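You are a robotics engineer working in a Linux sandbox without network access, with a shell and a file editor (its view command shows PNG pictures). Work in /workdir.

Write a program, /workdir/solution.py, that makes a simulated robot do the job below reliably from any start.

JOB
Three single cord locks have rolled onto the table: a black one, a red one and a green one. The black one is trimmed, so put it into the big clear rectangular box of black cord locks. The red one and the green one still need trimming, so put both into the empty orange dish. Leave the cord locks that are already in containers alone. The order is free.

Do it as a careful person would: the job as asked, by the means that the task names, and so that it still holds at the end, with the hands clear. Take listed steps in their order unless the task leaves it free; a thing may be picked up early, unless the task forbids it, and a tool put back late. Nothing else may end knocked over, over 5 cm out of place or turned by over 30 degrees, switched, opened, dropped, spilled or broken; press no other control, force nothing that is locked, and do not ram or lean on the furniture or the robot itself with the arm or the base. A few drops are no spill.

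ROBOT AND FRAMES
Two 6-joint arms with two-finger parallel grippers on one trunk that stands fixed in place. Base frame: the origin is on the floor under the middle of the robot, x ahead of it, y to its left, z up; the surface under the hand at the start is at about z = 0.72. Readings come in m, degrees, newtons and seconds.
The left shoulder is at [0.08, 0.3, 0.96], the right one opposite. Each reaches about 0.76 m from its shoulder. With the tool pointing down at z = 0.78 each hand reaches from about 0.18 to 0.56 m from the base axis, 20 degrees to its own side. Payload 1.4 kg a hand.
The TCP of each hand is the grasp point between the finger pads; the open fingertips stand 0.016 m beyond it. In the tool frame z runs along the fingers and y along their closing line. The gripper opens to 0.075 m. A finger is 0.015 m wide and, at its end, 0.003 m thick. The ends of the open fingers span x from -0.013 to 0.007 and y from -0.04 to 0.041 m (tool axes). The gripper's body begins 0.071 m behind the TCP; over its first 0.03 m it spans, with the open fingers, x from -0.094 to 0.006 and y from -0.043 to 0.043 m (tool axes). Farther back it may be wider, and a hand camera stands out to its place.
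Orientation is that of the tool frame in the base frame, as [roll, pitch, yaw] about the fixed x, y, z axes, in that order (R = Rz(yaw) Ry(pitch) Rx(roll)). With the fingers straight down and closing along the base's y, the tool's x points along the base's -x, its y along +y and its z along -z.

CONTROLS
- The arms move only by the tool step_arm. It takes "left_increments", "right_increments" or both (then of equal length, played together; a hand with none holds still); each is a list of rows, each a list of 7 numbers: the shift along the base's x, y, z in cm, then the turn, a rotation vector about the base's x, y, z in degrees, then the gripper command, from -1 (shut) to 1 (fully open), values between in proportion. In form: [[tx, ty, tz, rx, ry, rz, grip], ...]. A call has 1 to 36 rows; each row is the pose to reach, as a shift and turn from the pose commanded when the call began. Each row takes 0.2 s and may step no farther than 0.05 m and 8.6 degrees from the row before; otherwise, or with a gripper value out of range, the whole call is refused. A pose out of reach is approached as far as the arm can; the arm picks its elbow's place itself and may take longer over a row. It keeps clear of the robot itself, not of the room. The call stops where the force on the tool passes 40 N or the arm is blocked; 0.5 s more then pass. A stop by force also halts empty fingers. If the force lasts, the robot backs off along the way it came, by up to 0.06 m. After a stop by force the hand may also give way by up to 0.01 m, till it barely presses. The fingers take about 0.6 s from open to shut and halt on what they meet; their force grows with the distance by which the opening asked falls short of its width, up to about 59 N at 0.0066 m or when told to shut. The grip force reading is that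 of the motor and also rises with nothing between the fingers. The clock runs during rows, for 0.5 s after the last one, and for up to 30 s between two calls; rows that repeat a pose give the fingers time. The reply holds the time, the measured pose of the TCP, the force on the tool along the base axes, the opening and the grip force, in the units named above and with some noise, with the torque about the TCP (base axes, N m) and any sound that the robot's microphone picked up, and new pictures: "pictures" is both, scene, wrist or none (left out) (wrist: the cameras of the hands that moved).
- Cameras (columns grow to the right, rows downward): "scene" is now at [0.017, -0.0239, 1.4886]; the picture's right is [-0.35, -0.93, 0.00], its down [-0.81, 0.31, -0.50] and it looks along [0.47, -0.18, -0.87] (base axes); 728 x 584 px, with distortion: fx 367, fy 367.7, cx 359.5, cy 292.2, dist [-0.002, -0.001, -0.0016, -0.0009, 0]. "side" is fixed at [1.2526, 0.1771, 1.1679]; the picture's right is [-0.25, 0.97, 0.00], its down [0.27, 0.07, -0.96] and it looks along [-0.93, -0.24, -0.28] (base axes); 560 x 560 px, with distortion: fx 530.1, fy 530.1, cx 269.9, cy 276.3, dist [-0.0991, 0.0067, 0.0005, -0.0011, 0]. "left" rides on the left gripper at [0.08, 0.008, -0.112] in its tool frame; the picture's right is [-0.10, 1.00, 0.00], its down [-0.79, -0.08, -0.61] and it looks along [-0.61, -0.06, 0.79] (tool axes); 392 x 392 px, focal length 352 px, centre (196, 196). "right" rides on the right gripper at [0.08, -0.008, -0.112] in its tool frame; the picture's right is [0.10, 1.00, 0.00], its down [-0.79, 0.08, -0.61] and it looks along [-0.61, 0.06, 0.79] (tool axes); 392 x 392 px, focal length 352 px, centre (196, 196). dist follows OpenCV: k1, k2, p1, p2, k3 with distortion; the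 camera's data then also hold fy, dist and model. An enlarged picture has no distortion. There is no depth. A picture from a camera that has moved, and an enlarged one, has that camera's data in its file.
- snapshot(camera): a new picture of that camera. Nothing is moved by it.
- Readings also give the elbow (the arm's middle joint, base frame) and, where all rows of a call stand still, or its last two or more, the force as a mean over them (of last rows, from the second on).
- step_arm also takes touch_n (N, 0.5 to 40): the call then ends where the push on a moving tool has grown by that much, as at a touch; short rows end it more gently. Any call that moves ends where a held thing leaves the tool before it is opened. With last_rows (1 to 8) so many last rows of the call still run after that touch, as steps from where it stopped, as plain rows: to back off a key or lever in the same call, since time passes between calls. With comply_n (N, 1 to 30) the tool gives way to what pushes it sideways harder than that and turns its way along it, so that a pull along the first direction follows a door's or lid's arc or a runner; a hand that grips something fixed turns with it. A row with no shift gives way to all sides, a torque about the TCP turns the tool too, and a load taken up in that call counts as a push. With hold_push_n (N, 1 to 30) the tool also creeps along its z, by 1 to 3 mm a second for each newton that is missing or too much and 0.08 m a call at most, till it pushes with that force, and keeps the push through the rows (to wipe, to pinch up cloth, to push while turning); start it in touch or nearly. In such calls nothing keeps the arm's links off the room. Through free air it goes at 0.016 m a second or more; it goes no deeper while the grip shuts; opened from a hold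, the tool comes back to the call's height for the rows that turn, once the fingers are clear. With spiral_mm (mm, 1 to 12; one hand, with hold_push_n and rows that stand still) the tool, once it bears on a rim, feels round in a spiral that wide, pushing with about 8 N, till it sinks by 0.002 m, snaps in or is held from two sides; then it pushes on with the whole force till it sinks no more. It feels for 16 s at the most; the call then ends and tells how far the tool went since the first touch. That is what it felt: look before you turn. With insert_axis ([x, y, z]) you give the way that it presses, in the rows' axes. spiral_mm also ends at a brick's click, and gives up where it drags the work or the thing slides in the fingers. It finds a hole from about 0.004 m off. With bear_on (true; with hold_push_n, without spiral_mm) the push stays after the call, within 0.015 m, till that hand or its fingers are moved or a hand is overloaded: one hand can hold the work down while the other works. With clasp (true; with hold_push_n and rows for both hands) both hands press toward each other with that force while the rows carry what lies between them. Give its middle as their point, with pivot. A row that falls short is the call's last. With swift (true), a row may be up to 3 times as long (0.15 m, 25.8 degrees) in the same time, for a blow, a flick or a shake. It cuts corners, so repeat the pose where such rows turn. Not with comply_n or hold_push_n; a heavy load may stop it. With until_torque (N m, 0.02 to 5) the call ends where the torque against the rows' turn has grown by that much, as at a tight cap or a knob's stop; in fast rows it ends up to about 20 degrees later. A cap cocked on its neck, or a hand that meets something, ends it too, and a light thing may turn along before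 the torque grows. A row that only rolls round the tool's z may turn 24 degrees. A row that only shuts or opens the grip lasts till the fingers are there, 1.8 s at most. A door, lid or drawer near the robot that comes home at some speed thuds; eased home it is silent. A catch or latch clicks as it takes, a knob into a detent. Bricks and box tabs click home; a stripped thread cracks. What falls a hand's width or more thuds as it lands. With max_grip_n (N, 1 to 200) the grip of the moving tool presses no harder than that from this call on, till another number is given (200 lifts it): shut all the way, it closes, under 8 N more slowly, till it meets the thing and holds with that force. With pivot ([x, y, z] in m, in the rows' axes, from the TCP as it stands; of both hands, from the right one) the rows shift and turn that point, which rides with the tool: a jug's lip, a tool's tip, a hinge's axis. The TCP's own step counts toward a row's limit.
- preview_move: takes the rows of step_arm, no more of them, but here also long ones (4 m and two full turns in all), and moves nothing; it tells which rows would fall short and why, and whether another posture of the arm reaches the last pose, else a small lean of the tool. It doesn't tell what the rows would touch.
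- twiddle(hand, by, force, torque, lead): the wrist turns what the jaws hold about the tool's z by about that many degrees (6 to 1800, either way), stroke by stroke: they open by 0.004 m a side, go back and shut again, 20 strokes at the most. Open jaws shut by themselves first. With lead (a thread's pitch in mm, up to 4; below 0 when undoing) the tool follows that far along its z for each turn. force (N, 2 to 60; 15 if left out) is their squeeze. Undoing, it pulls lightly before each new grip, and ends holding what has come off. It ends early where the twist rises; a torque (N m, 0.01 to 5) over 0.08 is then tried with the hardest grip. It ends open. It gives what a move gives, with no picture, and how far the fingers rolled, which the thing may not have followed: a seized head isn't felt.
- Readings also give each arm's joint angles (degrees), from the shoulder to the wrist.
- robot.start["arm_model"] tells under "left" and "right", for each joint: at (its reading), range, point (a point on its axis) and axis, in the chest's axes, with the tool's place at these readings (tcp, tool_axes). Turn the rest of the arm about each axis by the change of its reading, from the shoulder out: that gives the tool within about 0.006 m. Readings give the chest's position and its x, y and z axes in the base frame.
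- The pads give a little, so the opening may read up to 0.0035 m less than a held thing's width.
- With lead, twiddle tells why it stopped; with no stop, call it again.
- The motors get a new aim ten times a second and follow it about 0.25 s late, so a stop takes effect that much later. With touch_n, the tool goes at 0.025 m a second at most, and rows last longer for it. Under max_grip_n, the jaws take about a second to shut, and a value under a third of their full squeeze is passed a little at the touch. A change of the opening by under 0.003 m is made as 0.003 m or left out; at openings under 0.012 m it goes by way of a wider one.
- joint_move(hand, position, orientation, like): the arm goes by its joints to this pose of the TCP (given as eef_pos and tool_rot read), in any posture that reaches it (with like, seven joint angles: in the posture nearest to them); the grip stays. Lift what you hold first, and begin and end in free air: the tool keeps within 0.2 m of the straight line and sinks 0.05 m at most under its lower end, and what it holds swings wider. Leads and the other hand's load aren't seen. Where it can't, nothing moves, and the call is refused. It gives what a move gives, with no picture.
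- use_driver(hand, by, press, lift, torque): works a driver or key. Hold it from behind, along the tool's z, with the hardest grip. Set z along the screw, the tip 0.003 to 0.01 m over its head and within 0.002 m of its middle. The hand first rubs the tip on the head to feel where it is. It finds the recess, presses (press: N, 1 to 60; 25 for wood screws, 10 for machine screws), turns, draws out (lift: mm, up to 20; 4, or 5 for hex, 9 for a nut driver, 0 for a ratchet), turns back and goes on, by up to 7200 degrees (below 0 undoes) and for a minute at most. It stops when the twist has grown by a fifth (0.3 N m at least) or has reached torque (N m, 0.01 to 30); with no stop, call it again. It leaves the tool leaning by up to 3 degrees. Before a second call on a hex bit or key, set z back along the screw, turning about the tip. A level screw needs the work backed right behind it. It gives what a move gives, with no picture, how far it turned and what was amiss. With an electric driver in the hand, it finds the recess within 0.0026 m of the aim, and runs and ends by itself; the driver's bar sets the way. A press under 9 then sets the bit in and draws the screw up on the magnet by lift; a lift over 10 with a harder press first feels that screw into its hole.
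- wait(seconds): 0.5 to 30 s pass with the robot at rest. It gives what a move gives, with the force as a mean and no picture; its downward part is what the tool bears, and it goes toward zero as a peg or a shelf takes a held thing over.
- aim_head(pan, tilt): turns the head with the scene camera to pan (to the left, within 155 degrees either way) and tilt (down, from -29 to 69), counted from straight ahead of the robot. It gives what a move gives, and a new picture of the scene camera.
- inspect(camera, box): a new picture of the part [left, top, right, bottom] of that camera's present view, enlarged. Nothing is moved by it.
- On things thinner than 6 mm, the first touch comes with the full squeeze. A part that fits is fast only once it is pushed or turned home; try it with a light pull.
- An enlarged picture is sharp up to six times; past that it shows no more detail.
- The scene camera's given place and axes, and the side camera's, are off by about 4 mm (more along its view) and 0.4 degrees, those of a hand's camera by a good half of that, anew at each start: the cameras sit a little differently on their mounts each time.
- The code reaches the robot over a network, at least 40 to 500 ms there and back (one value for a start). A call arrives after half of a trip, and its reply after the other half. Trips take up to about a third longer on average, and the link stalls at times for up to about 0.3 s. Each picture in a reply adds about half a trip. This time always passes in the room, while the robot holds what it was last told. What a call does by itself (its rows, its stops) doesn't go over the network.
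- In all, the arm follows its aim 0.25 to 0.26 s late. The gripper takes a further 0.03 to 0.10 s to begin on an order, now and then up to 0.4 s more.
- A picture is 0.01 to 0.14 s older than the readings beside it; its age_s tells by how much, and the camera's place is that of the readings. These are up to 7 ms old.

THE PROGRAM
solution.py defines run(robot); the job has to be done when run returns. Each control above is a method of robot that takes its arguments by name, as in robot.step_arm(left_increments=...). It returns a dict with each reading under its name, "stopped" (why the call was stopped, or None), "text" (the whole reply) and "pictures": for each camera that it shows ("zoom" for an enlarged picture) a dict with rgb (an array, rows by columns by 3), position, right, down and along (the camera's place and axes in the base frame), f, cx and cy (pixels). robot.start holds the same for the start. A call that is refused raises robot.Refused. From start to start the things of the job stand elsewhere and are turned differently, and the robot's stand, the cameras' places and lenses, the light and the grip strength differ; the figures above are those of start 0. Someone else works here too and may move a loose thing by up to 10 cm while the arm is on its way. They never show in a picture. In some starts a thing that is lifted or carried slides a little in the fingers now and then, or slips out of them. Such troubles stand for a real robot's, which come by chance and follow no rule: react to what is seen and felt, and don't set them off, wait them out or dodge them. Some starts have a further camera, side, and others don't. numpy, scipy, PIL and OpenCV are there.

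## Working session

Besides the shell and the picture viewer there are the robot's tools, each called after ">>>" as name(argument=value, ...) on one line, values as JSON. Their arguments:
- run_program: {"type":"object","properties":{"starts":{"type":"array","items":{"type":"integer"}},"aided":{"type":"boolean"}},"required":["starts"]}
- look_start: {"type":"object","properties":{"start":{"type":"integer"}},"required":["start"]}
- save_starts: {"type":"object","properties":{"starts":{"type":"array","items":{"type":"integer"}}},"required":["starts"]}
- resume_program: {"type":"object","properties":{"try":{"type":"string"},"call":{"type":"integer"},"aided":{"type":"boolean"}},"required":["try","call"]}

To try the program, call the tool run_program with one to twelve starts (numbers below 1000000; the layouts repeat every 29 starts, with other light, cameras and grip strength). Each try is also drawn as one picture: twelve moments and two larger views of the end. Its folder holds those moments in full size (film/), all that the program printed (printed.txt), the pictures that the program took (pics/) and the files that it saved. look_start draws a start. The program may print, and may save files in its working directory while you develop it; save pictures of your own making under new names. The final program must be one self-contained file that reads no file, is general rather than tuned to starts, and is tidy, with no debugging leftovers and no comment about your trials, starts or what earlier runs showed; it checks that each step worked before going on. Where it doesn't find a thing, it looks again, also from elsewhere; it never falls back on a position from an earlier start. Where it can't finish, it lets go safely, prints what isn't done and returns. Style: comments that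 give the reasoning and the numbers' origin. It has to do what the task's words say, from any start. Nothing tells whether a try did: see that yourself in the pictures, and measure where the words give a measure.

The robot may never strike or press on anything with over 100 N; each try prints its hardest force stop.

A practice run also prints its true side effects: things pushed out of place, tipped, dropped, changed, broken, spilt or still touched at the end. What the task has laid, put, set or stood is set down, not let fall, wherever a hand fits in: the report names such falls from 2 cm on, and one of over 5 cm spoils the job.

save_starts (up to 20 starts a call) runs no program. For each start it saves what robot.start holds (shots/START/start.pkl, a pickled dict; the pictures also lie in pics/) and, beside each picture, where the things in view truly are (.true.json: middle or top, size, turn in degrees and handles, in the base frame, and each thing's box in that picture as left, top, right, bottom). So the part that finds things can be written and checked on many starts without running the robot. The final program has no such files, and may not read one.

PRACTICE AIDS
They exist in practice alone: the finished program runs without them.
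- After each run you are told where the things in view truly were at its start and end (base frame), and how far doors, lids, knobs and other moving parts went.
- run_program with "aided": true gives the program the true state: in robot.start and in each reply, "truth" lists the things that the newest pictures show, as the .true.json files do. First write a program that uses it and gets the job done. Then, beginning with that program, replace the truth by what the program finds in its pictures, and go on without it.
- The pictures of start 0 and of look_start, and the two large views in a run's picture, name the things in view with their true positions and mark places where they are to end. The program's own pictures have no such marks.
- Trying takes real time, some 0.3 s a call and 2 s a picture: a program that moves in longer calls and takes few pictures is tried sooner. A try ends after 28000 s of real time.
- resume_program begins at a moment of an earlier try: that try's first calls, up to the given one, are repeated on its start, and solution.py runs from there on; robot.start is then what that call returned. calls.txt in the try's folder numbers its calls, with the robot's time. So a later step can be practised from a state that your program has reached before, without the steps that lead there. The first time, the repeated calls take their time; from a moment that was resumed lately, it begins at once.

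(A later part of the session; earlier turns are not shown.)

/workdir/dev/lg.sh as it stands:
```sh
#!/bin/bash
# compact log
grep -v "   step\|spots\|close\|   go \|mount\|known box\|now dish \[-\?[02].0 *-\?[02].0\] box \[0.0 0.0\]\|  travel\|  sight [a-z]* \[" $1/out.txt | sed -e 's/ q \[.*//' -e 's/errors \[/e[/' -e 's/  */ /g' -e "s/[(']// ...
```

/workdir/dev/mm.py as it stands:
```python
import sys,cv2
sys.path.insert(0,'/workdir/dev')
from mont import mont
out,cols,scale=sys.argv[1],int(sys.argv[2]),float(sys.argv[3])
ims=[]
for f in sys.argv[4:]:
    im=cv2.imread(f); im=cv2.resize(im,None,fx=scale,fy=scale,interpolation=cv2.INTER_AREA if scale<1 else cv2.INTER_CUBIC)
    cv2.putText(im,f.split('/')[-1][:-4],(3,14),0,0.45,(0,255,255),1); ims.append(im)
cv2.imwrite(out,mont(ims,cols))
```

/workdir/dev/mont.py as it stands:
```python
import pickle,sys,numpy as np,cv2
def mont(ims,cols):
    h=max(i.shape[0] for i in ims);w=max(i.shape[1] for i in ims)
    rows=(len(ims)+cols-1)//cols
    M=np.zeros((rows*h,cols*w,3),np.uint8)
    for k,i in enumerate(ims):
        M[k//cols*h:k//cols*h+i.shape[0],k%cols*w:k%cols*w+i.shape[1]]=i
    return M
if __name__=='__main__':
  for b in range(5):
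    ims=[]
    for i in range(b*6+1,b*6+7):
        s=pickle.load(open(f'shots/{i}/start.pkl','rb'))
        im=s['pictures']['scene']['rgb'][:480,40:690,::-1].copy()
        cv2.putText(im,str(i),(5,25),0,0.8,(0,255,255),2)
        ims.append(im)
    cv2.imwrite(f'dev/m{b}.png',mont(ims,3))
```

>>> run_program(starts=[0,1,14,28], aided=true)

```text
start 0: the program ran to its end; ended at 310 s after 212 calls; force stops 0; side effects: none; picture: runs/019_start0/film.png
truly, at the start (base frame, m): cord lock middle [0.6, -0.021, 0.726], turned -114.0 degrees; storage box middle [0.673, -0.232, 0.788], turned -7.0 degrees; cord lock middle [0.518, -0.004, 0.726], turned 30.0 degrees; plastic dish middle [0.331, 0.017, 0.739], turned -81.0 degrees; cord lock middle [0.577, 0.087, 0.726], turned -91.0 degrees; power bank plug middle [0.377, 0.306, 0.548], turned 136.0 degrees; power lead middle [0.451, 0.261, 0.547]; record key middle [0.512, 0.267, 0.561], slid to -0.0 (shut 0.0, open 0.001); carrying loop middle [0.44, 0.3, 0.535]; power bank middle [0.424, 0.371, 0.54], turned 136.0 degrees; recorder fan middle [0.54, 0.284, 0.553], turned to 0.0 degrees (shut 0.0, open 360.0); recorder plug middle [0.543, 0.24, 0.55], turned 156.0 degrees; data recorder middle [0.548, 0.283, 0.54], turned 156.0 degrees; kitchen scale middle [0.595, -0.615, 0.729], turned -90.0 degrees; camera lead middle [0.573, 0.354, 0.506]; camera lead middle [0.566, 0.366, 0.498]
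truly, at the end (base frame, m): cord lock middle [0.636, -0.261, 0.767], turned -141.0 degrees; storage box middle [0.673, -0.232, 0.788], turned -7.0 degrees; cord lock middle [0.344, 0.03, 0.73], turned 75.0 degrees; plastic dish middle [0.331, 0.017, 0.739], turned -81.0 degrees; cord lock middle [0.327, -0.002, 0.73], turned -107.0 degrees; kitchen scale tare button middle [0.509, -0.67, 0.739], slid to -0.0 (shut 0.0, open 0.002); kitchen scale middle [0.595, -0.615, 0.729], turned -90.0 degrees; power bank middle [0.424, 0.371, 0.54], turned 136.0 degrees; power bank plug middle [0.377, 0.306, 0.548], turned 136.0 degrees; sanding block middle [0.55, -0.765, 0.735], turned -178.0 degrees; carrying loop middle [0.44, 0.3, 0.535]; power lead middle [0.451, 0.261, 0.547]; record key middle [0.512, 0.267, 0.561], slid to -0.0 (shut 0.0, open 0.001); recorder fan middle [0.54, 0.284, 0.553], turned to 0.0 degrees (shut 0.0, open 360.0)
truly, parts that move: record key slides from 0 (shut) to 1 (open) mm: -0 at the start, -0 to -0 on the way, -0 at the end; recorder fan turns from 0 (shut) to 360 (open) degrees: 0 at the start, 0 to 0 on the way, 0 at the end; kitchen scale tare button slides from 0 (shut) to 2 (open) mm: -0 at the start, -0 to -0 on the way, -0 at the end; red cord lock plunger slides from 0 (shut) to 3 (open) mm: -0 at the start, -0 to -0 on the way, -0 at the end; green cord lock plunger slides from 0 (shut) to 3 (open) mm: -0 at the start, -0 to -0 on the way, -0 at the end; black cord lock plunger slides from 0 (shut) to 3 (open) mm: -0 at the start, -0 to -0 on the way, -0 at the end
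Done: the black cord lock is in the box, the red and the green one are in the dish.

start 1: the program ran to its end; ended at 365 s after 298 calls; force stops 0; side effects: none; picture: runs/019_start1/film.png
truly, at the start (base frame, m): cord lock middle [0.658, 0.189, 0.726], turned -170.0 degrees; storage box middle [0.74, -0.105, 0.788], turned -174.0 degrees; cord lock middle [0.569, 0.212, 0.726], turned -62.0 degrees; plastic dish middle [0.381, -0.083, 0.739], turned -7.0 degrees; cord lock middle [0.459, 0.152, 0.726], turned -134.0 degrees; green cord lock plunger middle [0.454, 0.147, 0.726], slid to -0.0 (shut 0.0, open 0.003); black cord lock plunger middle [0.651, 0.188, 0.726], slid to -0.0 (shut 0.0, open 0.003); power lead middle [0.451, 0.311, 0.547]; power bank plug middle [0.377, 0.356, 0.548], turned 136.0 degrees; record key middle [0.512, 0.317, 0.561], slid to -0.0 (shut 0.0, open 0.001); carrying loop middle [0.44, 0.35, 0.535]; kitchen scale middle [0.595, -0.565, 0.729], turned -90.0 degrees; recorder fan middle [0.54, 0.334, 0.553], turned to 0.0 degrees (shut 0.0, open 360.0); kitchen scale tare button middle [0.509, -0.62, 0.739], slid to -0.0 (shut 0.0, open 0.002); recorder plug middle [0.543, 0.29, 0.55], turned 156.0 degrees; power bank middle [0.424, 0.421, 0.54], turned 136.0 degrees
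truly, at the end (base frame, m): cord lock middle [0.698, -0.108, 0.756], turned 67.0 degrees; storage box middle [0.74, -0.105, 0.788], turned -174.0 degrees; cord lock middle [0.379, -0.097, 0.73], turned -105.0 degrees; plastic dish middle [0.383, -0.081, 0.739], turned -7.0 degrees; cord lock middle [0.398, -0.061, 0.73], turned -129.0 degrees; kitchen scale tare button middle [0.509, -0.62, 0.739], slid to -0.0 (shut 0.0, open 0.002); kitchen scale middle [0.595, -0.565, 0.729], turned -90.0 degrees; sanding block middle [0.55, -0.715, 0.735], turned -178.0 degrees; red cord lock plunger middle [0.378, -0.104, 0.73], slid to -0.0 (shut 0.0, open 0.003); power bank plug middle [0.377, 0.356, 0.548], turned 136.0 degrees; power bank middle [0.424, 0.421, 0.54], turned 136.0 degrees; carrying loop middle [0.44, 0.35, 0.535]; power lead middle [0.451, 0.311, 0.547]; record key middle [0.512, 0.317, 0.561], slid to -0.0 (shut 0.0, open 0.001); green cord lock plunger middle [0.393, -0.067, 0.73], slid to -0.0 (shut 0.0, open 0.003); rubber stamp middle [0.525, -0.795, 0.759], turned -180.0 degrees
truly, parts that move: green cord lock plunger slides from 0 (shut) to 3 (open) mm: -0 at the start, -0 to -0 on the way, -0 at the end; black cord lock plunger slides from 0 (shut) to 3 (open) mm: -0 at the start, -0 to -0 on the way, -0 at the end; record key slides from 0 (shut) to 1 (open) mm: -0 at the start, -0 to -0 on the way, -0 at the end; recorder fan turns from 0 (shut) to 360 (open) degrees: 0 at the start, 0 to 0 on the way, 0 at the end; kitchen scale tare button slides from 0 (shut) to 2 (open) mm: -0 at the start, -0 to -0 on the way, -0 at the end; red cord lock plunger slides from 0 (shut) to 3 (open) mm: -0 at the start, -0 to -0 on the way, -0 at the end
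Setback: the fingers missed the black lock
Done: the black cord lock is in the box, the red and the green one are in the dish.

start 14: the program ran to its end; ended at 228 s after 171 calls; force stops 0; side effects: none; picture: runs/019_start14/film.png
truly, at the start (base frame, m): cord lock middle [0.737, 0.209, 0.726], turned 66.0 degrees; storage box middle [0.662, -0.047, 0.788], turned -84.0 degrees; cord lock middle [0.585, 0.235, 0.726], turned 136.0 degrees; plastic dish middle [0.295, 0.139, 0.739], turned -100.0 degrees; cord lock middle [0.443, 0.057, 0.726], turned 115.0 degrees; red cord lock plunger middle [0.58, 0.24, 0.726], slid to -0.0 (shut 0.0, open 0.003); power bank plug middle [0.377, 0.356, 0.548], turned 136.0 degrees; power lead middle [0.451, 0.311, 0.547]; record key middle [0.512, 0.317, 0.561], slid to -0.0 (shut 0.0, open 0.001); carrying loop middle [0.44, 0.35, 0.535]; recorder fan middle [0.54, 0.334, 0.553], turned to 0.0 degrees (shut 0.0, open 360.0); kitchen scale middle [0.595, -0.565, 0.729], turned -90.0 degrees; power bank middle [0.424, 0.421, 0.54], turned 136.0 degrees; recorder plug middle [0.543, 0.29, 0.55], turned 156.0 degrees; kitchen scale tare button middle [0.509, -0.62, 0.739], slid to -0.0 (shut 0.0, open 0.002); data recorder middle [0.548, 0.333, 0.54], turned 156.0 degrees
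truly, at the end (base frame, m): cord lock middle [0.658, -0.068, 0.764], turned -176.0 degrees; storage box middle [0.662, -0.047, 0.788], turned -84.0 degrees; cord lock middle [0.281, 0.152, 0.73], turned 123.0 degrees; plastic dish middle [0.297, 0.138, 0.739], turned -100.0 degrees; cord lock middle [0.275, 0.111, 0.73], turned 106.0 degrees; kitchen scale tare button middle [0.509, -0.62, 0.739], slid to -0.0 (shut 0.0, open 0.002); kitchen scale middle [0.595, -0.565, 0.729], turned -90.0 degrees; red cord lock plunger middle [0.277, 0.158, 0.73], slid to -0.0 (shut 0.0, open 0.003); sanding block middle [0.55, -0.715, 0.735], turned -178.0 degrees; power bank plug middle [0.377, 0.356, 0.548], turned 136.0 degrees; power bank middle [0.424, 0.421, 0.54], turned 136.0 degrees; green cord lock plunger middle [0.273, 0.118, 0.73], slid to -0.0 (shut 0.0, open 0.003); carrying loop middle [0.44, 0.35, 0.535]; power lead middle [0.451, 0.311, 0.547]; record key middle [0.512, 0.317, 0.561], slid to -0.0 (shut 0.0, open 0.001); rubber stamp middle [0.525, -0.795, 0.759], turned -180.0 degrees
truly, parts that move: red cord lock plunger slides from 0 (shut) to 3 (open) mm: -0 at the start, -0 to -0 on the way, -0 at the end; record key slides from 0 (shut) to 1 (open) mm: -0 at the start, -0 to -0 on the way, -0 at the end; recorder fan turns from 0 (shut) to 360 (open) degrees: 0 at the start, 0 to 0 on the way, 0 at the end; kitchen scale tare button slides from 0 (shut) to 2 (open) mm: -0 at the start, -0 to -0 on the way, -0 at the end; black cord lock plunger slides from 0 (shut) to 3 (open) mm: -0 at the start, -0 to 2.6 on the way, -0 at the end; green cord lock plunger slides from 0 (shut) to 3 (open) mm: -0 at the start, -0 to 2.6 on the way, -0 at the end
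Done: the black cord lock is in the box, the red and the green one are in the dish.

start 28: the program ran to its end; ended at 503 s after 326 calls; force stops 0; side effects: none; picture: runs/019_start28/film.png
truly, at the start (base frame, m): cord lock middle [0.735, 0.258, 0.726], turned 10.0 degrees; storage box middle [0.709, -0.015, 0.788], turned -91.0 degrees; cord lock middle [0.486, 0.184, 0.726], turned -53.0 degrees; plastic dish middle [0.394, -0.097, 0.739], turned 80.0 degrees; cord lock middle [0.497, 0.229, 0.726], turned 66.0 degrees; green cord lock plunger middle [0.5, 0.236, 0.726], slid to -0.0 (shut 0.0, open 0.003); power bank plug middle [0.427, 0.406, 0.548], turned 136.0 degrees; power bank key middle [0.419, 0.444, 0.561], slid to -0.0 (shut 0.0, open 0.001); power lead middle [0.501, 0.361, 0.547]; kitchen scale middle [0.645, -0.515, 0.729], turned -90.0 degrees; record key middle [0.562, 0.367, 0.561], slid to -0.0 (shut 0.0, open 0.001); carrying loop middle [0.49, 0.4, 0.535]; black cord lock plunger middle [0.742, 0.259, 0.726], slid to -0.0 (shut 0.0, open 0.003); recorder plug middle [0.593, 0.34, 0.55], turned 156.0 degrees; power bank middle [0.474, 0.471, 0.54], turned 136.0 degrees; recorder fan middle [0.59, 0.384, 0.553], turned to 0.0 degrees (shut 0.0, open 360.0)
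truly, at the end (base frame, m): cord lock middle [0.69, 0.089, 0.767], turned -45.0 degrees; storage box middle [0.709, -0.015, 0.788], turned -91.0 degrees; cord lock middle [0.389, -0.068, 0.73], turned -103.0 degrees; plastic dish middle [0.39, -0.094, 0.739], turned 80.0 degrees; cord lock middle [0.379, -0.105, 0.732], turned 30.0 degrees; kitchen scale tare button middle [0.559, -0.57, 0.739], slid to -0.0 (shut 0.0, open 0.002); kitchen scale middle [0.645, -0.515, 0.729], turned -90.0 degrees; power bank key middle [0.419, 0.444, 0.561], slid to -0.0 (shut 0.0, open 0.001); sanding block middle [0.6, -0.665, 0.735], turned -178.0 degrees; power bank plug middle [0.427, 0.406, 0.548], turned 136.0 degrees; power bank middle [0.474, 0.471, 0.54], turned 136.0 degrees; rubber stamp middle [0.575, -0.745, 0.759], turned -180.0 degrees; green cord lock plunger middle [0.385, -0.102, 0.729], slid to -0.0 (shut 0.0, open 0.003); power lead middle [0.501, 0.361, 0.547]; carrying loop middle [0.49, 0.4, 0.535]; record key middle [0.562, 0.367, 0.561], slid to -0.0 (shut 0.0, open 0.001)
truly, parts that move: green cord lock plunger slides from 0 (shut) to 3 (open) mm: -0 at the start, -0 to -0 on the way, -0 at the end; power bank key slides from 0 (shut) to 1 (open) mm: -0 at the start, -0 to -0 on the way, -0 at the end; record key slides from 0 (shut) to 1 (open) mm: -0 at the start, -0 to -0 on the way, -0 at the end; black cord lock plunger slides from 0 (shut) to 3 (open) mm: -0 at the start, -0 to -0 on the way, -0 at the end; recorder fan turns from 0 (shut) to 360 (open) degrees: 0 at the start, 0 to 0 on the way, 0 at the end; kitchen scale tare button slides from 0 (shut) to 2 (open) mm: -0 at the start, -0 to -0 on the way, -0 at the end; red cord lock plunger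 slides from 0 (shut) to 3 (open) mm: -0 at the start, -0 to -0 on the way, -0 at the end
Setback: no lock is both seen and within reach
Setback: no lock is both seen and within reach
Setback: no lock is both seen and within reach
Done: the black cord lock is in the box, the red and the green one are in the dish.
```

```bash
cd /workdir; grep -B28 "missed" runs/019_start1/out.txt | grep -v "mount\|known\|now dish" | sed 's/errors.*//;s/  */ /g' | cut -c1-110; echo; dev/lg.sh runs/019_start28 230 | grep -v "in tool\|miss\|down by" | tail -22
```

```text
 step right 1 [475.3 98.7 770.7] gap 0.0296 0.1 F [-5.6, -5.9, 1.1] el 49.0 
 step right 1 [471.4 93.2 758.4] gap 0.0296 0.0 F [9.1, 8.6, -1.9] el 51.1 
 step right 1 [469.8 92.8 754.1] gap 0.0296 0.0 F [3.3, 2.7, 0.6] el 51.9 
 step right 1 [470.0 93.3 752.8] gap 0.0296 0.1 F [-1.9, -1.8, 0.4] el 52.2 
 step right 1 [470.9 94.9 752.6] gap 0.0296 0.0 F [-5.2, -4.3, 1.5] el 52.2 
 step right 1 [468.5 92.6 752.9] gap 0.0296 0.1 F [1.7, 1.6, -1.3] el 52.2 
 sight black [-0.1 -0.4 -0.1]
 in tool [-3.1 -1.9 17.6] grip [ 0.9 0.0 12.6] 
 miss [5.1 2.6 0.0] True
 step right 1 [468.2 91.5 753.8] gap 0.0296 0.1 F [-5.2, -4.1, -0.4] el 52.0 
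 step right 1 [468.7 91.5 756.2] gap 0.0296 0.0 F [-2.0, -2.0, -0.7] el 51.6 
 step right 1 [478.2 99.5 775.1] gap 0.0296 0.0 F [-7.4, -7.2, 0.8] el 47.7 
 step right 1 [467.6 89.3 752.6] gap 0.0296 0.1 F [5.7, 4.4, -1.8] el 51.5 
 step right 1 [468.2 90.1 755.2] gap 0.0296 0.0 F [3.4, 2.2, -1.7] el 51.6 
 step right 1 [476.8 98.8 775.9] gap 0.0296 0.0 F [-4.5, -3.9, 0.7] el 47.9 
 step right 1 [467.1 89.6 754.7] gap 0.0296 0.0 F [7.0, 6.2, -1.9] el 51.5 
 step right 1 [467.2 88.9 756.0] gap 0.0296 0.0 F [4.1, 3.2, -2.0] el 51.6 
 step right 1 [478.8 99.8 778.9] gap 0.0296 0.0 F [-6.5, -5.6, 1.8] el 47.3 
 step right 1 [467.8 90.9 757.6] gap 0.0296 0.1 F [11.2, 9.3, -2.8] el 51.0 
 step right 1 [468.3 91.3 756.5] gap 0.0296 0.1 F [5.2, 3.0, -0.5] el 51.2 
 step right 1 [469.4 92.1 756.3] gap 0.0296 0.0 F [0.0, -0.6, 0.2] el 51.3 
 step right 1 [467.5 90.3 756.6] gap 0.0296 0.1 F [-0.4, -1.6, -1.7] el 51.3 
 sight black [ 0.6 -0.4 0.4]
 in tool [-4.5 -2.3 21.6] grip [ 0.8 0.0 12.6] 
 miss [7.1 4.2 0.0] True
 step right 5 [470.4 91.9 761.9] gap 0.0 0.0 F [2.8, 2.4, -0.6] el 50.9 
Setback: the fingers missed the black lock

options green [1.8, left, to_dish, 4.7, right, to_dish]
 grasp left cost 0.4 spot [491.0 225.0 726.4] az 68 lean 0 incl 0 beyond -85.0 clear 29.0
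 grasp left cost 0.0 spot [491.0 225.0 726.4] az 68 lean 0 incl 0 beyond -77.9 clear 29.0
 dish cost 1.4 spot [ 370.4 -117.6 730.4] az 38 lean 0 incl -7 beyond -44.3 clear 18.5
survey dish [380.0 -98.0] box [703.0 -20.0] -91.0 [black, [729.7, 253.8, 726.4], 12.0, red, [479.8, 180.0, 726.4], 304.0] {green, black, red}
options red [1.2, left, to_dish, 4.0, right, to_dish]
 grasp left cost 0.4 spot [479.8 180.0 726.4] az -38 lean 20 incl 0 beyond -137.9 clear 28.2
 grasp left cost 0.2 spot [479.8 180.0 726.4] az -38 lean 20 incl 0 beyond -142.8 clear 28.2
 dish cost 0.8 spot [380.0 -76.0 730.4] az -90 lean 20 incl 0 beyond -71.6 clear 20.9
survey dish [382.0 -98.0] box [704.0 -20.0] -91.0 [red, [382.5, -72.7, 730.4], 260.0, black, [729.8, 253.9, 726.4], 12.0] {green, black}
options black [8.1, left, to_box, 10.0, left, to_table]
 grasp left cost 1.6 spot [729.8 253.9 726.4] az -8 lean 44 incl 0 beyond -7.3 clear 26.3
 grasp left cost 2.3 spot [729.8 253.9 726.4] az -8 lean 46 incl 0 beyond -11.0 clear 20.9
 box cost 7.9 spot [692.6 86.7 769.4] az -90 lean 10 incl 35 beyond -2.7 clear 9.6
survey dish [380.0 -98.0] box [699.0 -20.0] -90.5 [red, [382.6, -72.6, 730.4], 260.0] {green}
Setback: no lock is both seen and within reach
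survey dish [380.0 -98.0] box [704.0 -20.0] 89.0 [red, [382.6, -72.6, 730.4], 260.0] {green}
Setback: no lock is both seen and within reach
survey dish [382.0 -98.0] box [703.0 -20.0] -91.0 [red, [382.5, -72.6, 730.4], 260.0] {green}
Setback: no lock is both seen and within reach
survey dish [380.0 -98.0] box [703.0 -20.0] -90.5 [red, [382.6, -72.6, 730.4], 260.0, green, [ 381.3, -116.7, 730.4], 28.0] set
Done: the black cord lock is in the box, the red and the green one are in the dish.
```

```bash
cd /workdir && grep -B62 "missed" runs/019_start1/out.txt | head -36 | grep -v "mount\|known\|now dish" | sed 's/errors.*//;s/  */ /g' | cut -c1-150; cat > dev/dz.py <<'E'
import sys,glob,json
for f in sorted(glob.glob(sys.argv[1]+'/pics/*_zoom.json')):
    j=json.load(open(f))
    if j['position'][2]>1.3 and 1500<j['f']<3000: print(f[:-5]+'.png')
E
python3 dev/mm.py /tmp/a.png 4 0.55 $(python3 dev/dz.py runs/019_start28 | sed -n '2p;3p;6p;7p'); grep "spots\|close" runs/019_start28/out.txt | sed 's/  */ /g' | cut -c1-110 | sed -n '6,10p'
```

```text
 step right 6 [463.4 84.7 774.0] gap 0.0296 0.0 F [1.3, -0.6, 0.6] el 58.2 
 sight black [-1.7 0.9 2.7]
 in tool [-1.8 -0.4 38.2] grip [ 0.7 0.0 12.2] 
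 step right 1 [469.4 87.8 770.0] gap 0.0296 0.1 F [-10.5, -8.8, 0.7] el 55.6 
 step right 1 [468.8 89.0 765.2] gap 0.0296 0.0 F [-7.3, -5.6, 0.1] el 55.0 
 step right 1 [468.9 89.1 762.8] gap 0.0296 0.1 F [-4.2, -4.9, 0.7] el 54.8 
 sight black [-1.0 1.8 1.2]
 in tool [ 0.2 0.6 26.8] grip [ 0.8 0.0 12.5] 
 miss [ 3.3 4.6 -13.0] False
 step right 1 [473.2 93.9 758.6] gap 0.0296 0.1 F [-10.9, -10.9, 2.1] el 51.6 
 step right 1 [473.9 94.7 757.8] gap 0.0296 0.0 F [4.2, 3.1, 0.7] el 51.4 
 step right 1 [470.0 92.0 750.5] gap 0.0296 0.1 F [2.1, 0.9, 0.8] el 52.7 
 step right 1 [469.9 92.0 750.2] gap 0.0296 0.1 F [4.0, 3.3, -1.0] el 52.8 
 step right 1 [469.5 91.1 750.2] gap 0.0296 0.1 F [3.4, 2.6, -1.4] el 52.8 
 step right 1 [468.2 90.0 750.3] gap 0.0296 0.0 F [3.8, 2.0, -2.8] el 52.8 
 step right 1 [467.1 89.1 752.7] gap 0.0296 0.0 F [3.7, 3.2, -2.1] el 52.8 
 step right 1 [475.6 96.5 771.7] gap 0.0296 0.0 F [-4.2, -4.4, 0.8] el 49.4 
 step right 1 [469.9 91.8 760.2] gap 0.0296 0.1 F [7.1, 5.4, -0.4] el 51.4 
 step right 1 [475.7 96.6 764.8] gap 0.0296 0.1 F [-10.4, -9.8, 2.6] el 49.5 
 step right 1 [468.9 91.5 749.8] gap 0.0296 0.0 F [5.0, 3.9, 0.0] el 52.1 
 sight black [ 1.5 1.5 -0.2]
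 in tool [-5.3 -0.8 14.8] grip [ 0.8 0.0 12.6] 
 miss [5.1 4.0 0.0] False
 step right 1 [468.3 91.1 750.4] gap 0.0296 0.0 F [10.1, 8.8, -2.6] el 52.5 
 step right 1 [468.0 90.5 752.9] gap 0.0296 0.2 F [5.8, 4.0, -1.5] el 52.9 
 step right 1 [476.8 99.6 773.4] gap 0.0296 0.1 F [-9.8, -9.3, 1.8] el 48.9 
 step right 1 [465.3 89.1 751.1] gap 0.0296 0.1 F [6.9, 6.1, -2.2] el 52.7 
 step right 1 [465.1 88.8 751.4] gap 0.0296 0.1 F [-0.7, -0.8, -1.8] el 52.8 
 step right 1 [466.8 90.2 756.2] gap 0.0296 0.1 F [2.2, 2.8, -2.8] el 52.5 
 step right 1 [476.3 99.4 774.1] gap 0.0296 0.1 F [-10.1, -9.9, 1.2] el 48.5 
 step right 1 [465.9 89.4 752.9] gap 0.0296 0.0 F [6.7, 6.5, -2.3] el 52.2 
 step right 1 [475.3 98.7 770.7] gap 0.0296 0.1 F [-5.6, -5.9, 1.1] el 49.0 
 step right 1 [471.4 93.2 758.4] gap 0.0296 0.0 F [9.1, 8.6, -1.9] el 51.1 
 spots []
 spots [('red', [482.2, 178.6], ('black', [731.8, 254.7], ('red', [735.7, 300.5], ('red', [729.9, 477.0], ('bl
 close black 0.9785330693219055
 close red 0.96793225541658
 spots [('black', [730.8, 257.6], ('red', [480.3, 182.5], ('red', [737.7, 303.4], ('red', [730.8, 472.1], ('re
```

View /tmp/a.png

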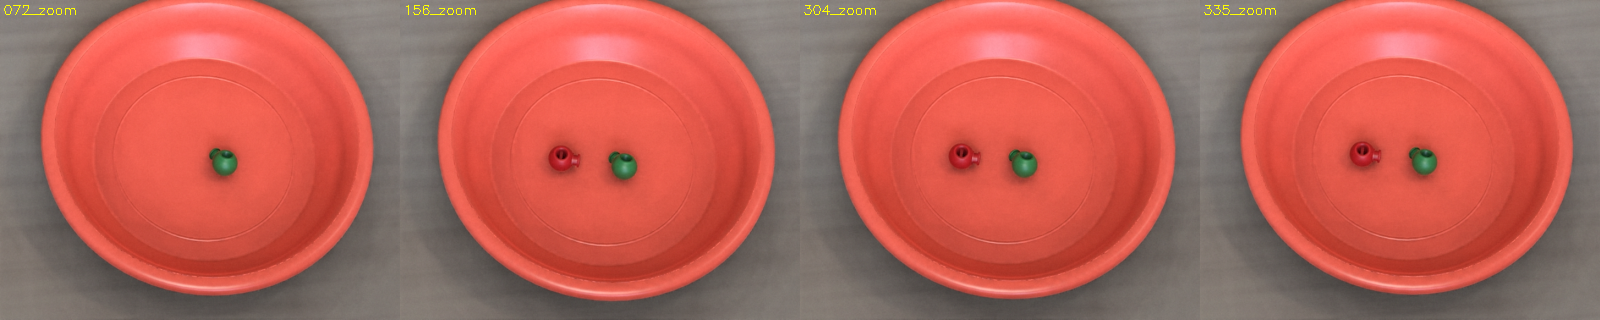

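```bash
cd /workdir && cat > dev/callno.py <<'E'
# call number of the step logged on (or last before) a line of out.txt
import sys
run,line=sys.argv[1],int(sys.argv[2])
k=sum(l.startswith('   step') for l in open(run+'/out.txt').readlines()[:line])
print([l for l in open(run+'/calls.txt') if 'step_arm' in l][k-1].strip())
E
n=$(grep -n "step right 1 \[468.9  89.1 762.8\]" runs/019_start1/out.txt | cut -d: -f1); python3 dev/callno.py runs/019_start1 $n
cat > solution.py <<'E'
import numpy as np
def run(robot):
    f=open('out.txt','w')
    c=np.zeros(3)
    def mv(d,n=1,hold=0):
        nonlocal c
        d=np.array(d,float); c=c+d
        rows=[[*(d/10*min(i+1,n)/n),0,0,0,-0.2] for i in range(n+hold)]
        r=robot.step_arm(right_increments=[[float(v) for v in x] for x in rows])
        p=(np.array(r['right_eef_pos'])-robot.start['right_eef_pos'])*1000
        print(n,c.round().astype(int).tolist(),p.round(1).tolist(),[r['right_joint angles'][i] for i in (0,1,3,4,5,6)],r['right_contact_force'],file=f)
    for n in (1,4):
        for i in range(5): mv([0,0,4],n)
        for i in range(5): mv([0,0,-4],n)
        for i in range(2): mv([3,3,0],n)
        for i in range(2): mv([-3,-3,0],n)
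    f.close()
E
```

```text
186 237.6 s step_arm
```

>>> resume_program(try="019_start1", call=186, aided=true)

```text
start 1: the program ran to its end; ended at 268 s after 28 calls; force stops 0; side effects: none; picture: runs/020_start1/film.png
truly, at the start (base frame, m): cord lock middle [0.658, 0.189, 0.726], turned -170.0 degrees; storage box middle [0.74, -0.105, 0.788], turned -174.0 degrees; cord lock middle [0.569, 0.212, 0.726], turned -62.0 degrees; plastic dish middle [0.381, -0.083, 0.739], turned -7.0 degrees; cord lock middle [0.459, 0.152, 0.726], turned -134.0 degrees; green cord lock plunger middle [0.454, 0.147, 0.726], slid to -0.0 (shut 0.0, open 0.003); black cord lock plunger middle [0.651, 0.188, 0.726], slid to -0.0 (shut 0.0, open 0.003); power lead middle [0.451, 0.311, 0.547]; power bank plug middle [0.377, 0.356, 0.548], turned 136.0 degrees; record key middle [0.512, 0.317, 0.561], slid to -0.0 (shut 0.0, open 0.001); carrying loop middle [0.44, 0.35, 0.535]; kitchen scale middle [0.595, -0.565, 0.729], turned -90.0 degrees; recorder fan middle [0.54, 0.334, 0.553], turned to 0.0 degrees (shut 0.0, open 360.0); kitchen scale tare button middle [0.509, -0.62, 0.739], slid to -0.0 (shut 0.0, open 0.002); recorder plug middle [0.543, 0.29, 0.55], turned 156.0 degrees; power bank middle [0.424, 0.421, 0.54], turned 136.0 degrees
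truly, at the end (base frame, m): cord lock middle [0.48, 0.077, 0.726], turned -154.0 degrees; storage box middle [0.74, -0.105, 0.788], turned -174.0 degrees; cord lock middle [0.379, -0.097, 0.73], turned -105.0 degrees; plastic dish middle [0.383, -0.081, 0.739], turned -7.0 degrees; cord lock middle [0.398, -0.061, 0.73], turned -129.0 degrees; black cord lock plunger middle [0.473, 0.074, 0.726], slid to -0.0 (shut 0.0, open 0.003); green cord lock plunger middle [0.393, -0.067, 0.73], slid to -0.0 (shut 0.0, open 0.003); recorder plug middle [0.543, 0.29, 0.55], turned 156.0 degrees; record key middle [0.512, 0.317, 0.561], slid to -0.0 (shut 0.0, open 0.001); power lead middle [0.451, 0.311, 0.547]; recorder fan middle [0.54, 0.334, 0.553], turned to 0.0 degrees (shut 0.0, open 360.0); data recorder middle [0.548, 0.333, 0.54], turned 156.0 degrees; carrying loop middle [0.44, 0.35, 0.535]; power bank plug middle [0.377, 0.356, 0.548], turned 136.0 degrees; power bank middle [0.424, 0.421, 0.54], turned 136.0 degrees; camera lead middle [0.589, 0.382, 0.496]
truly, parts that move: green cord lock plunger slides from 0 (shut) to 3 (open) mm: -0 at the start, -0 to -0 on the way, -0 at the end; black cord lock plunger slides from 0 (shut) to 3 (open) mm: -0 at the start, -0 to -0 on the way, -0 at the end; record key slides from 0 (shut) to 1 (open) mm: -0 at the start, -0 to -0 on the way, -0 at the end; recorder fan turns from 0 (shut) to 360 (open) degrees: 0 at the start, 0 to 0 on the way, 0 at the end; kitchen scale tare button slides from 0 (shut) to 2 (open) mm: -0 at the start, -0 to -0 on the way, -0 at the end
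```

```bash
cd /workdir && cat runs/020_start1/out.txt | sed 's/, / /g'
```

```text
1 [0 0 4] [0.4 0.0 1.3] [42.3 65.3 54.5 35.0 84.4 -4.5] [-6.7 -5.5 0.5]
1 [0 0 8] [0.1 0.2 2.7] [42.3 65.3 54.3 35.3 84.4 -4.5] [-1.5 -1.0 0.1]
1 [0 0 12] [-1.6 -1.9 2.5] [42.3 65.3 54.3 36.0 84.4 -4.5] [-1.4 -1.7 -0.6]
1 [0 0 16] [-2.1 -2.4 3.8] [42.2 65.2 54.0 36.6 84.4 -4.5] [-5.0 -4.2 -0.2]
1 [0 0 20] [-3.4 -3.7 4.0] [42.3 65.2 53.9 37.2 84.4 -4.5] [-0.2 -0.6 -2.1]
1 [0 0 16] [-2.4 -3.3 3.6] [42.2 65.3 53.9 36.9 84.4 -4.5] [-4.6 -3.7 -1.2]
1 [0 0 12] [-1.3 -1.9 3.9] [42.2 65.3 53.9 36.4 84.4 -4.5] [-2.1 -1.8 -0.4]
1 [0 0 8] [-0.8 -1.8 3.5] [42.2 65.3 54.0 36.1 84.4 -4.5] [-1.6 -1.9 -0.2]
1 [0 0 4] [0.4 -1.1 3.4] [42.2 65.3 54.1 35.7 84.4 -4.5] [1.2 1.2 0.6]
1 [0 0 0] [0.1 -0.2 0.4] [42.3 65.7 54.0 35.4 84.4 -4.5] [-0.4 -0.6 0.3]
1 [3 3 0] [5.0 3.7 -0.1] [42.2 67.0 51.5 35.9 84.4 -4.5] [-6.1 -6.1 0.5]
1 [6 6 0] [7.8 6.1 0.2] [42.2 68.2 49.2 37.0 84.4 -4.5] [-7.4 -5.7 0.0]
1 [3 3 0] [0.4 0.4 -13.5] [42.3 68.4 51.6 36.0 84.4 -4.5] [1.2 -0.4 1.3]
1 [0 0 0] [-0.7 -1.7 -12.9] [42.2 67.4 53.6 34.8 84.4 -4.5] [9.9 8.3 -2.1]
4 [0 0 4] [-1.5 -2.5 -11.1] [42.2 66.9 54.1 34.9 84.4 -4.5] [3.7 3.2 -2.3]
4 [0 0 8] [-2.7 -3.8 -9.6] [42.2 66.8 53.9 35.7 84.4 -4.5] [-5.2 -4.7 0.1]
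4 [0 0 12] [-3.0 -3.4 -5.1] [42.2 66.3 53.8 36.2 84.4 -4.5] [-0.3 -1.2 -1.4]
4 [0 0 16] [-2.5 -2.7 -1.2] [42.3 66.0 53.4 36.8 84.4 -4.5] [2.9 2.0 -1.8]
4 [0 0 20] [-2.4 -3.1 3.4] [42.2 65.5 53.4 37.3 84.4 -4.6] [2.6 2.6 -2.4]
4 [0 0 16] [-2.2 -2.4 3.2] [42.3 65.5 53.3 37.2 84.4 -4.5] [6.4 5.4 -0.6]
4 [0 0 12] [-0.8 -2.7 3.1] [42.1 65.5 53.4 36.8 84.4 -4.6] [7.8 7.7 -1.7]
4 [0 0 8] [-0.1 -0.7 2.7] [42.3 65.6 53.6 36.2 84.4 -4.5] [2.1 1.5 -0.4]
4 [0 0 4] [0.2 -1.0 1.1] [42.2 65.7 53.9 35.6 84.4 -4.5] [1.5 1.4 0.5]
4 [0 0 0] [0.8 0.1 -1.6] [42.2 65.7 54.4 34.6 84.4 -4.5] [1.7 2.3 0.0]
4 [3 3 0] [3.8 3.5 -0.4] [42.3 66.8 52.2 35.6 84.4 -4.5] [-8.2 -7.5 1.5]
4 [6 6 0] [7.9 6.7 -0.1] [42.3 68.5 48.6 37.4 84.4 -4.5] [-6.7 -5.7 1.2]
4 [3 3 0] [1.1 0.5 -13.2] [42.2 68.8 50.7 36.7 84.4 -4.5] [5.7 5.9 -1.1]
4 [0 0 0] [-2.0 -1.1 -13.0] [42.3 67.5 53.3 35.3 84.4 -4.5] [10.5 7.6 -3.3]
```

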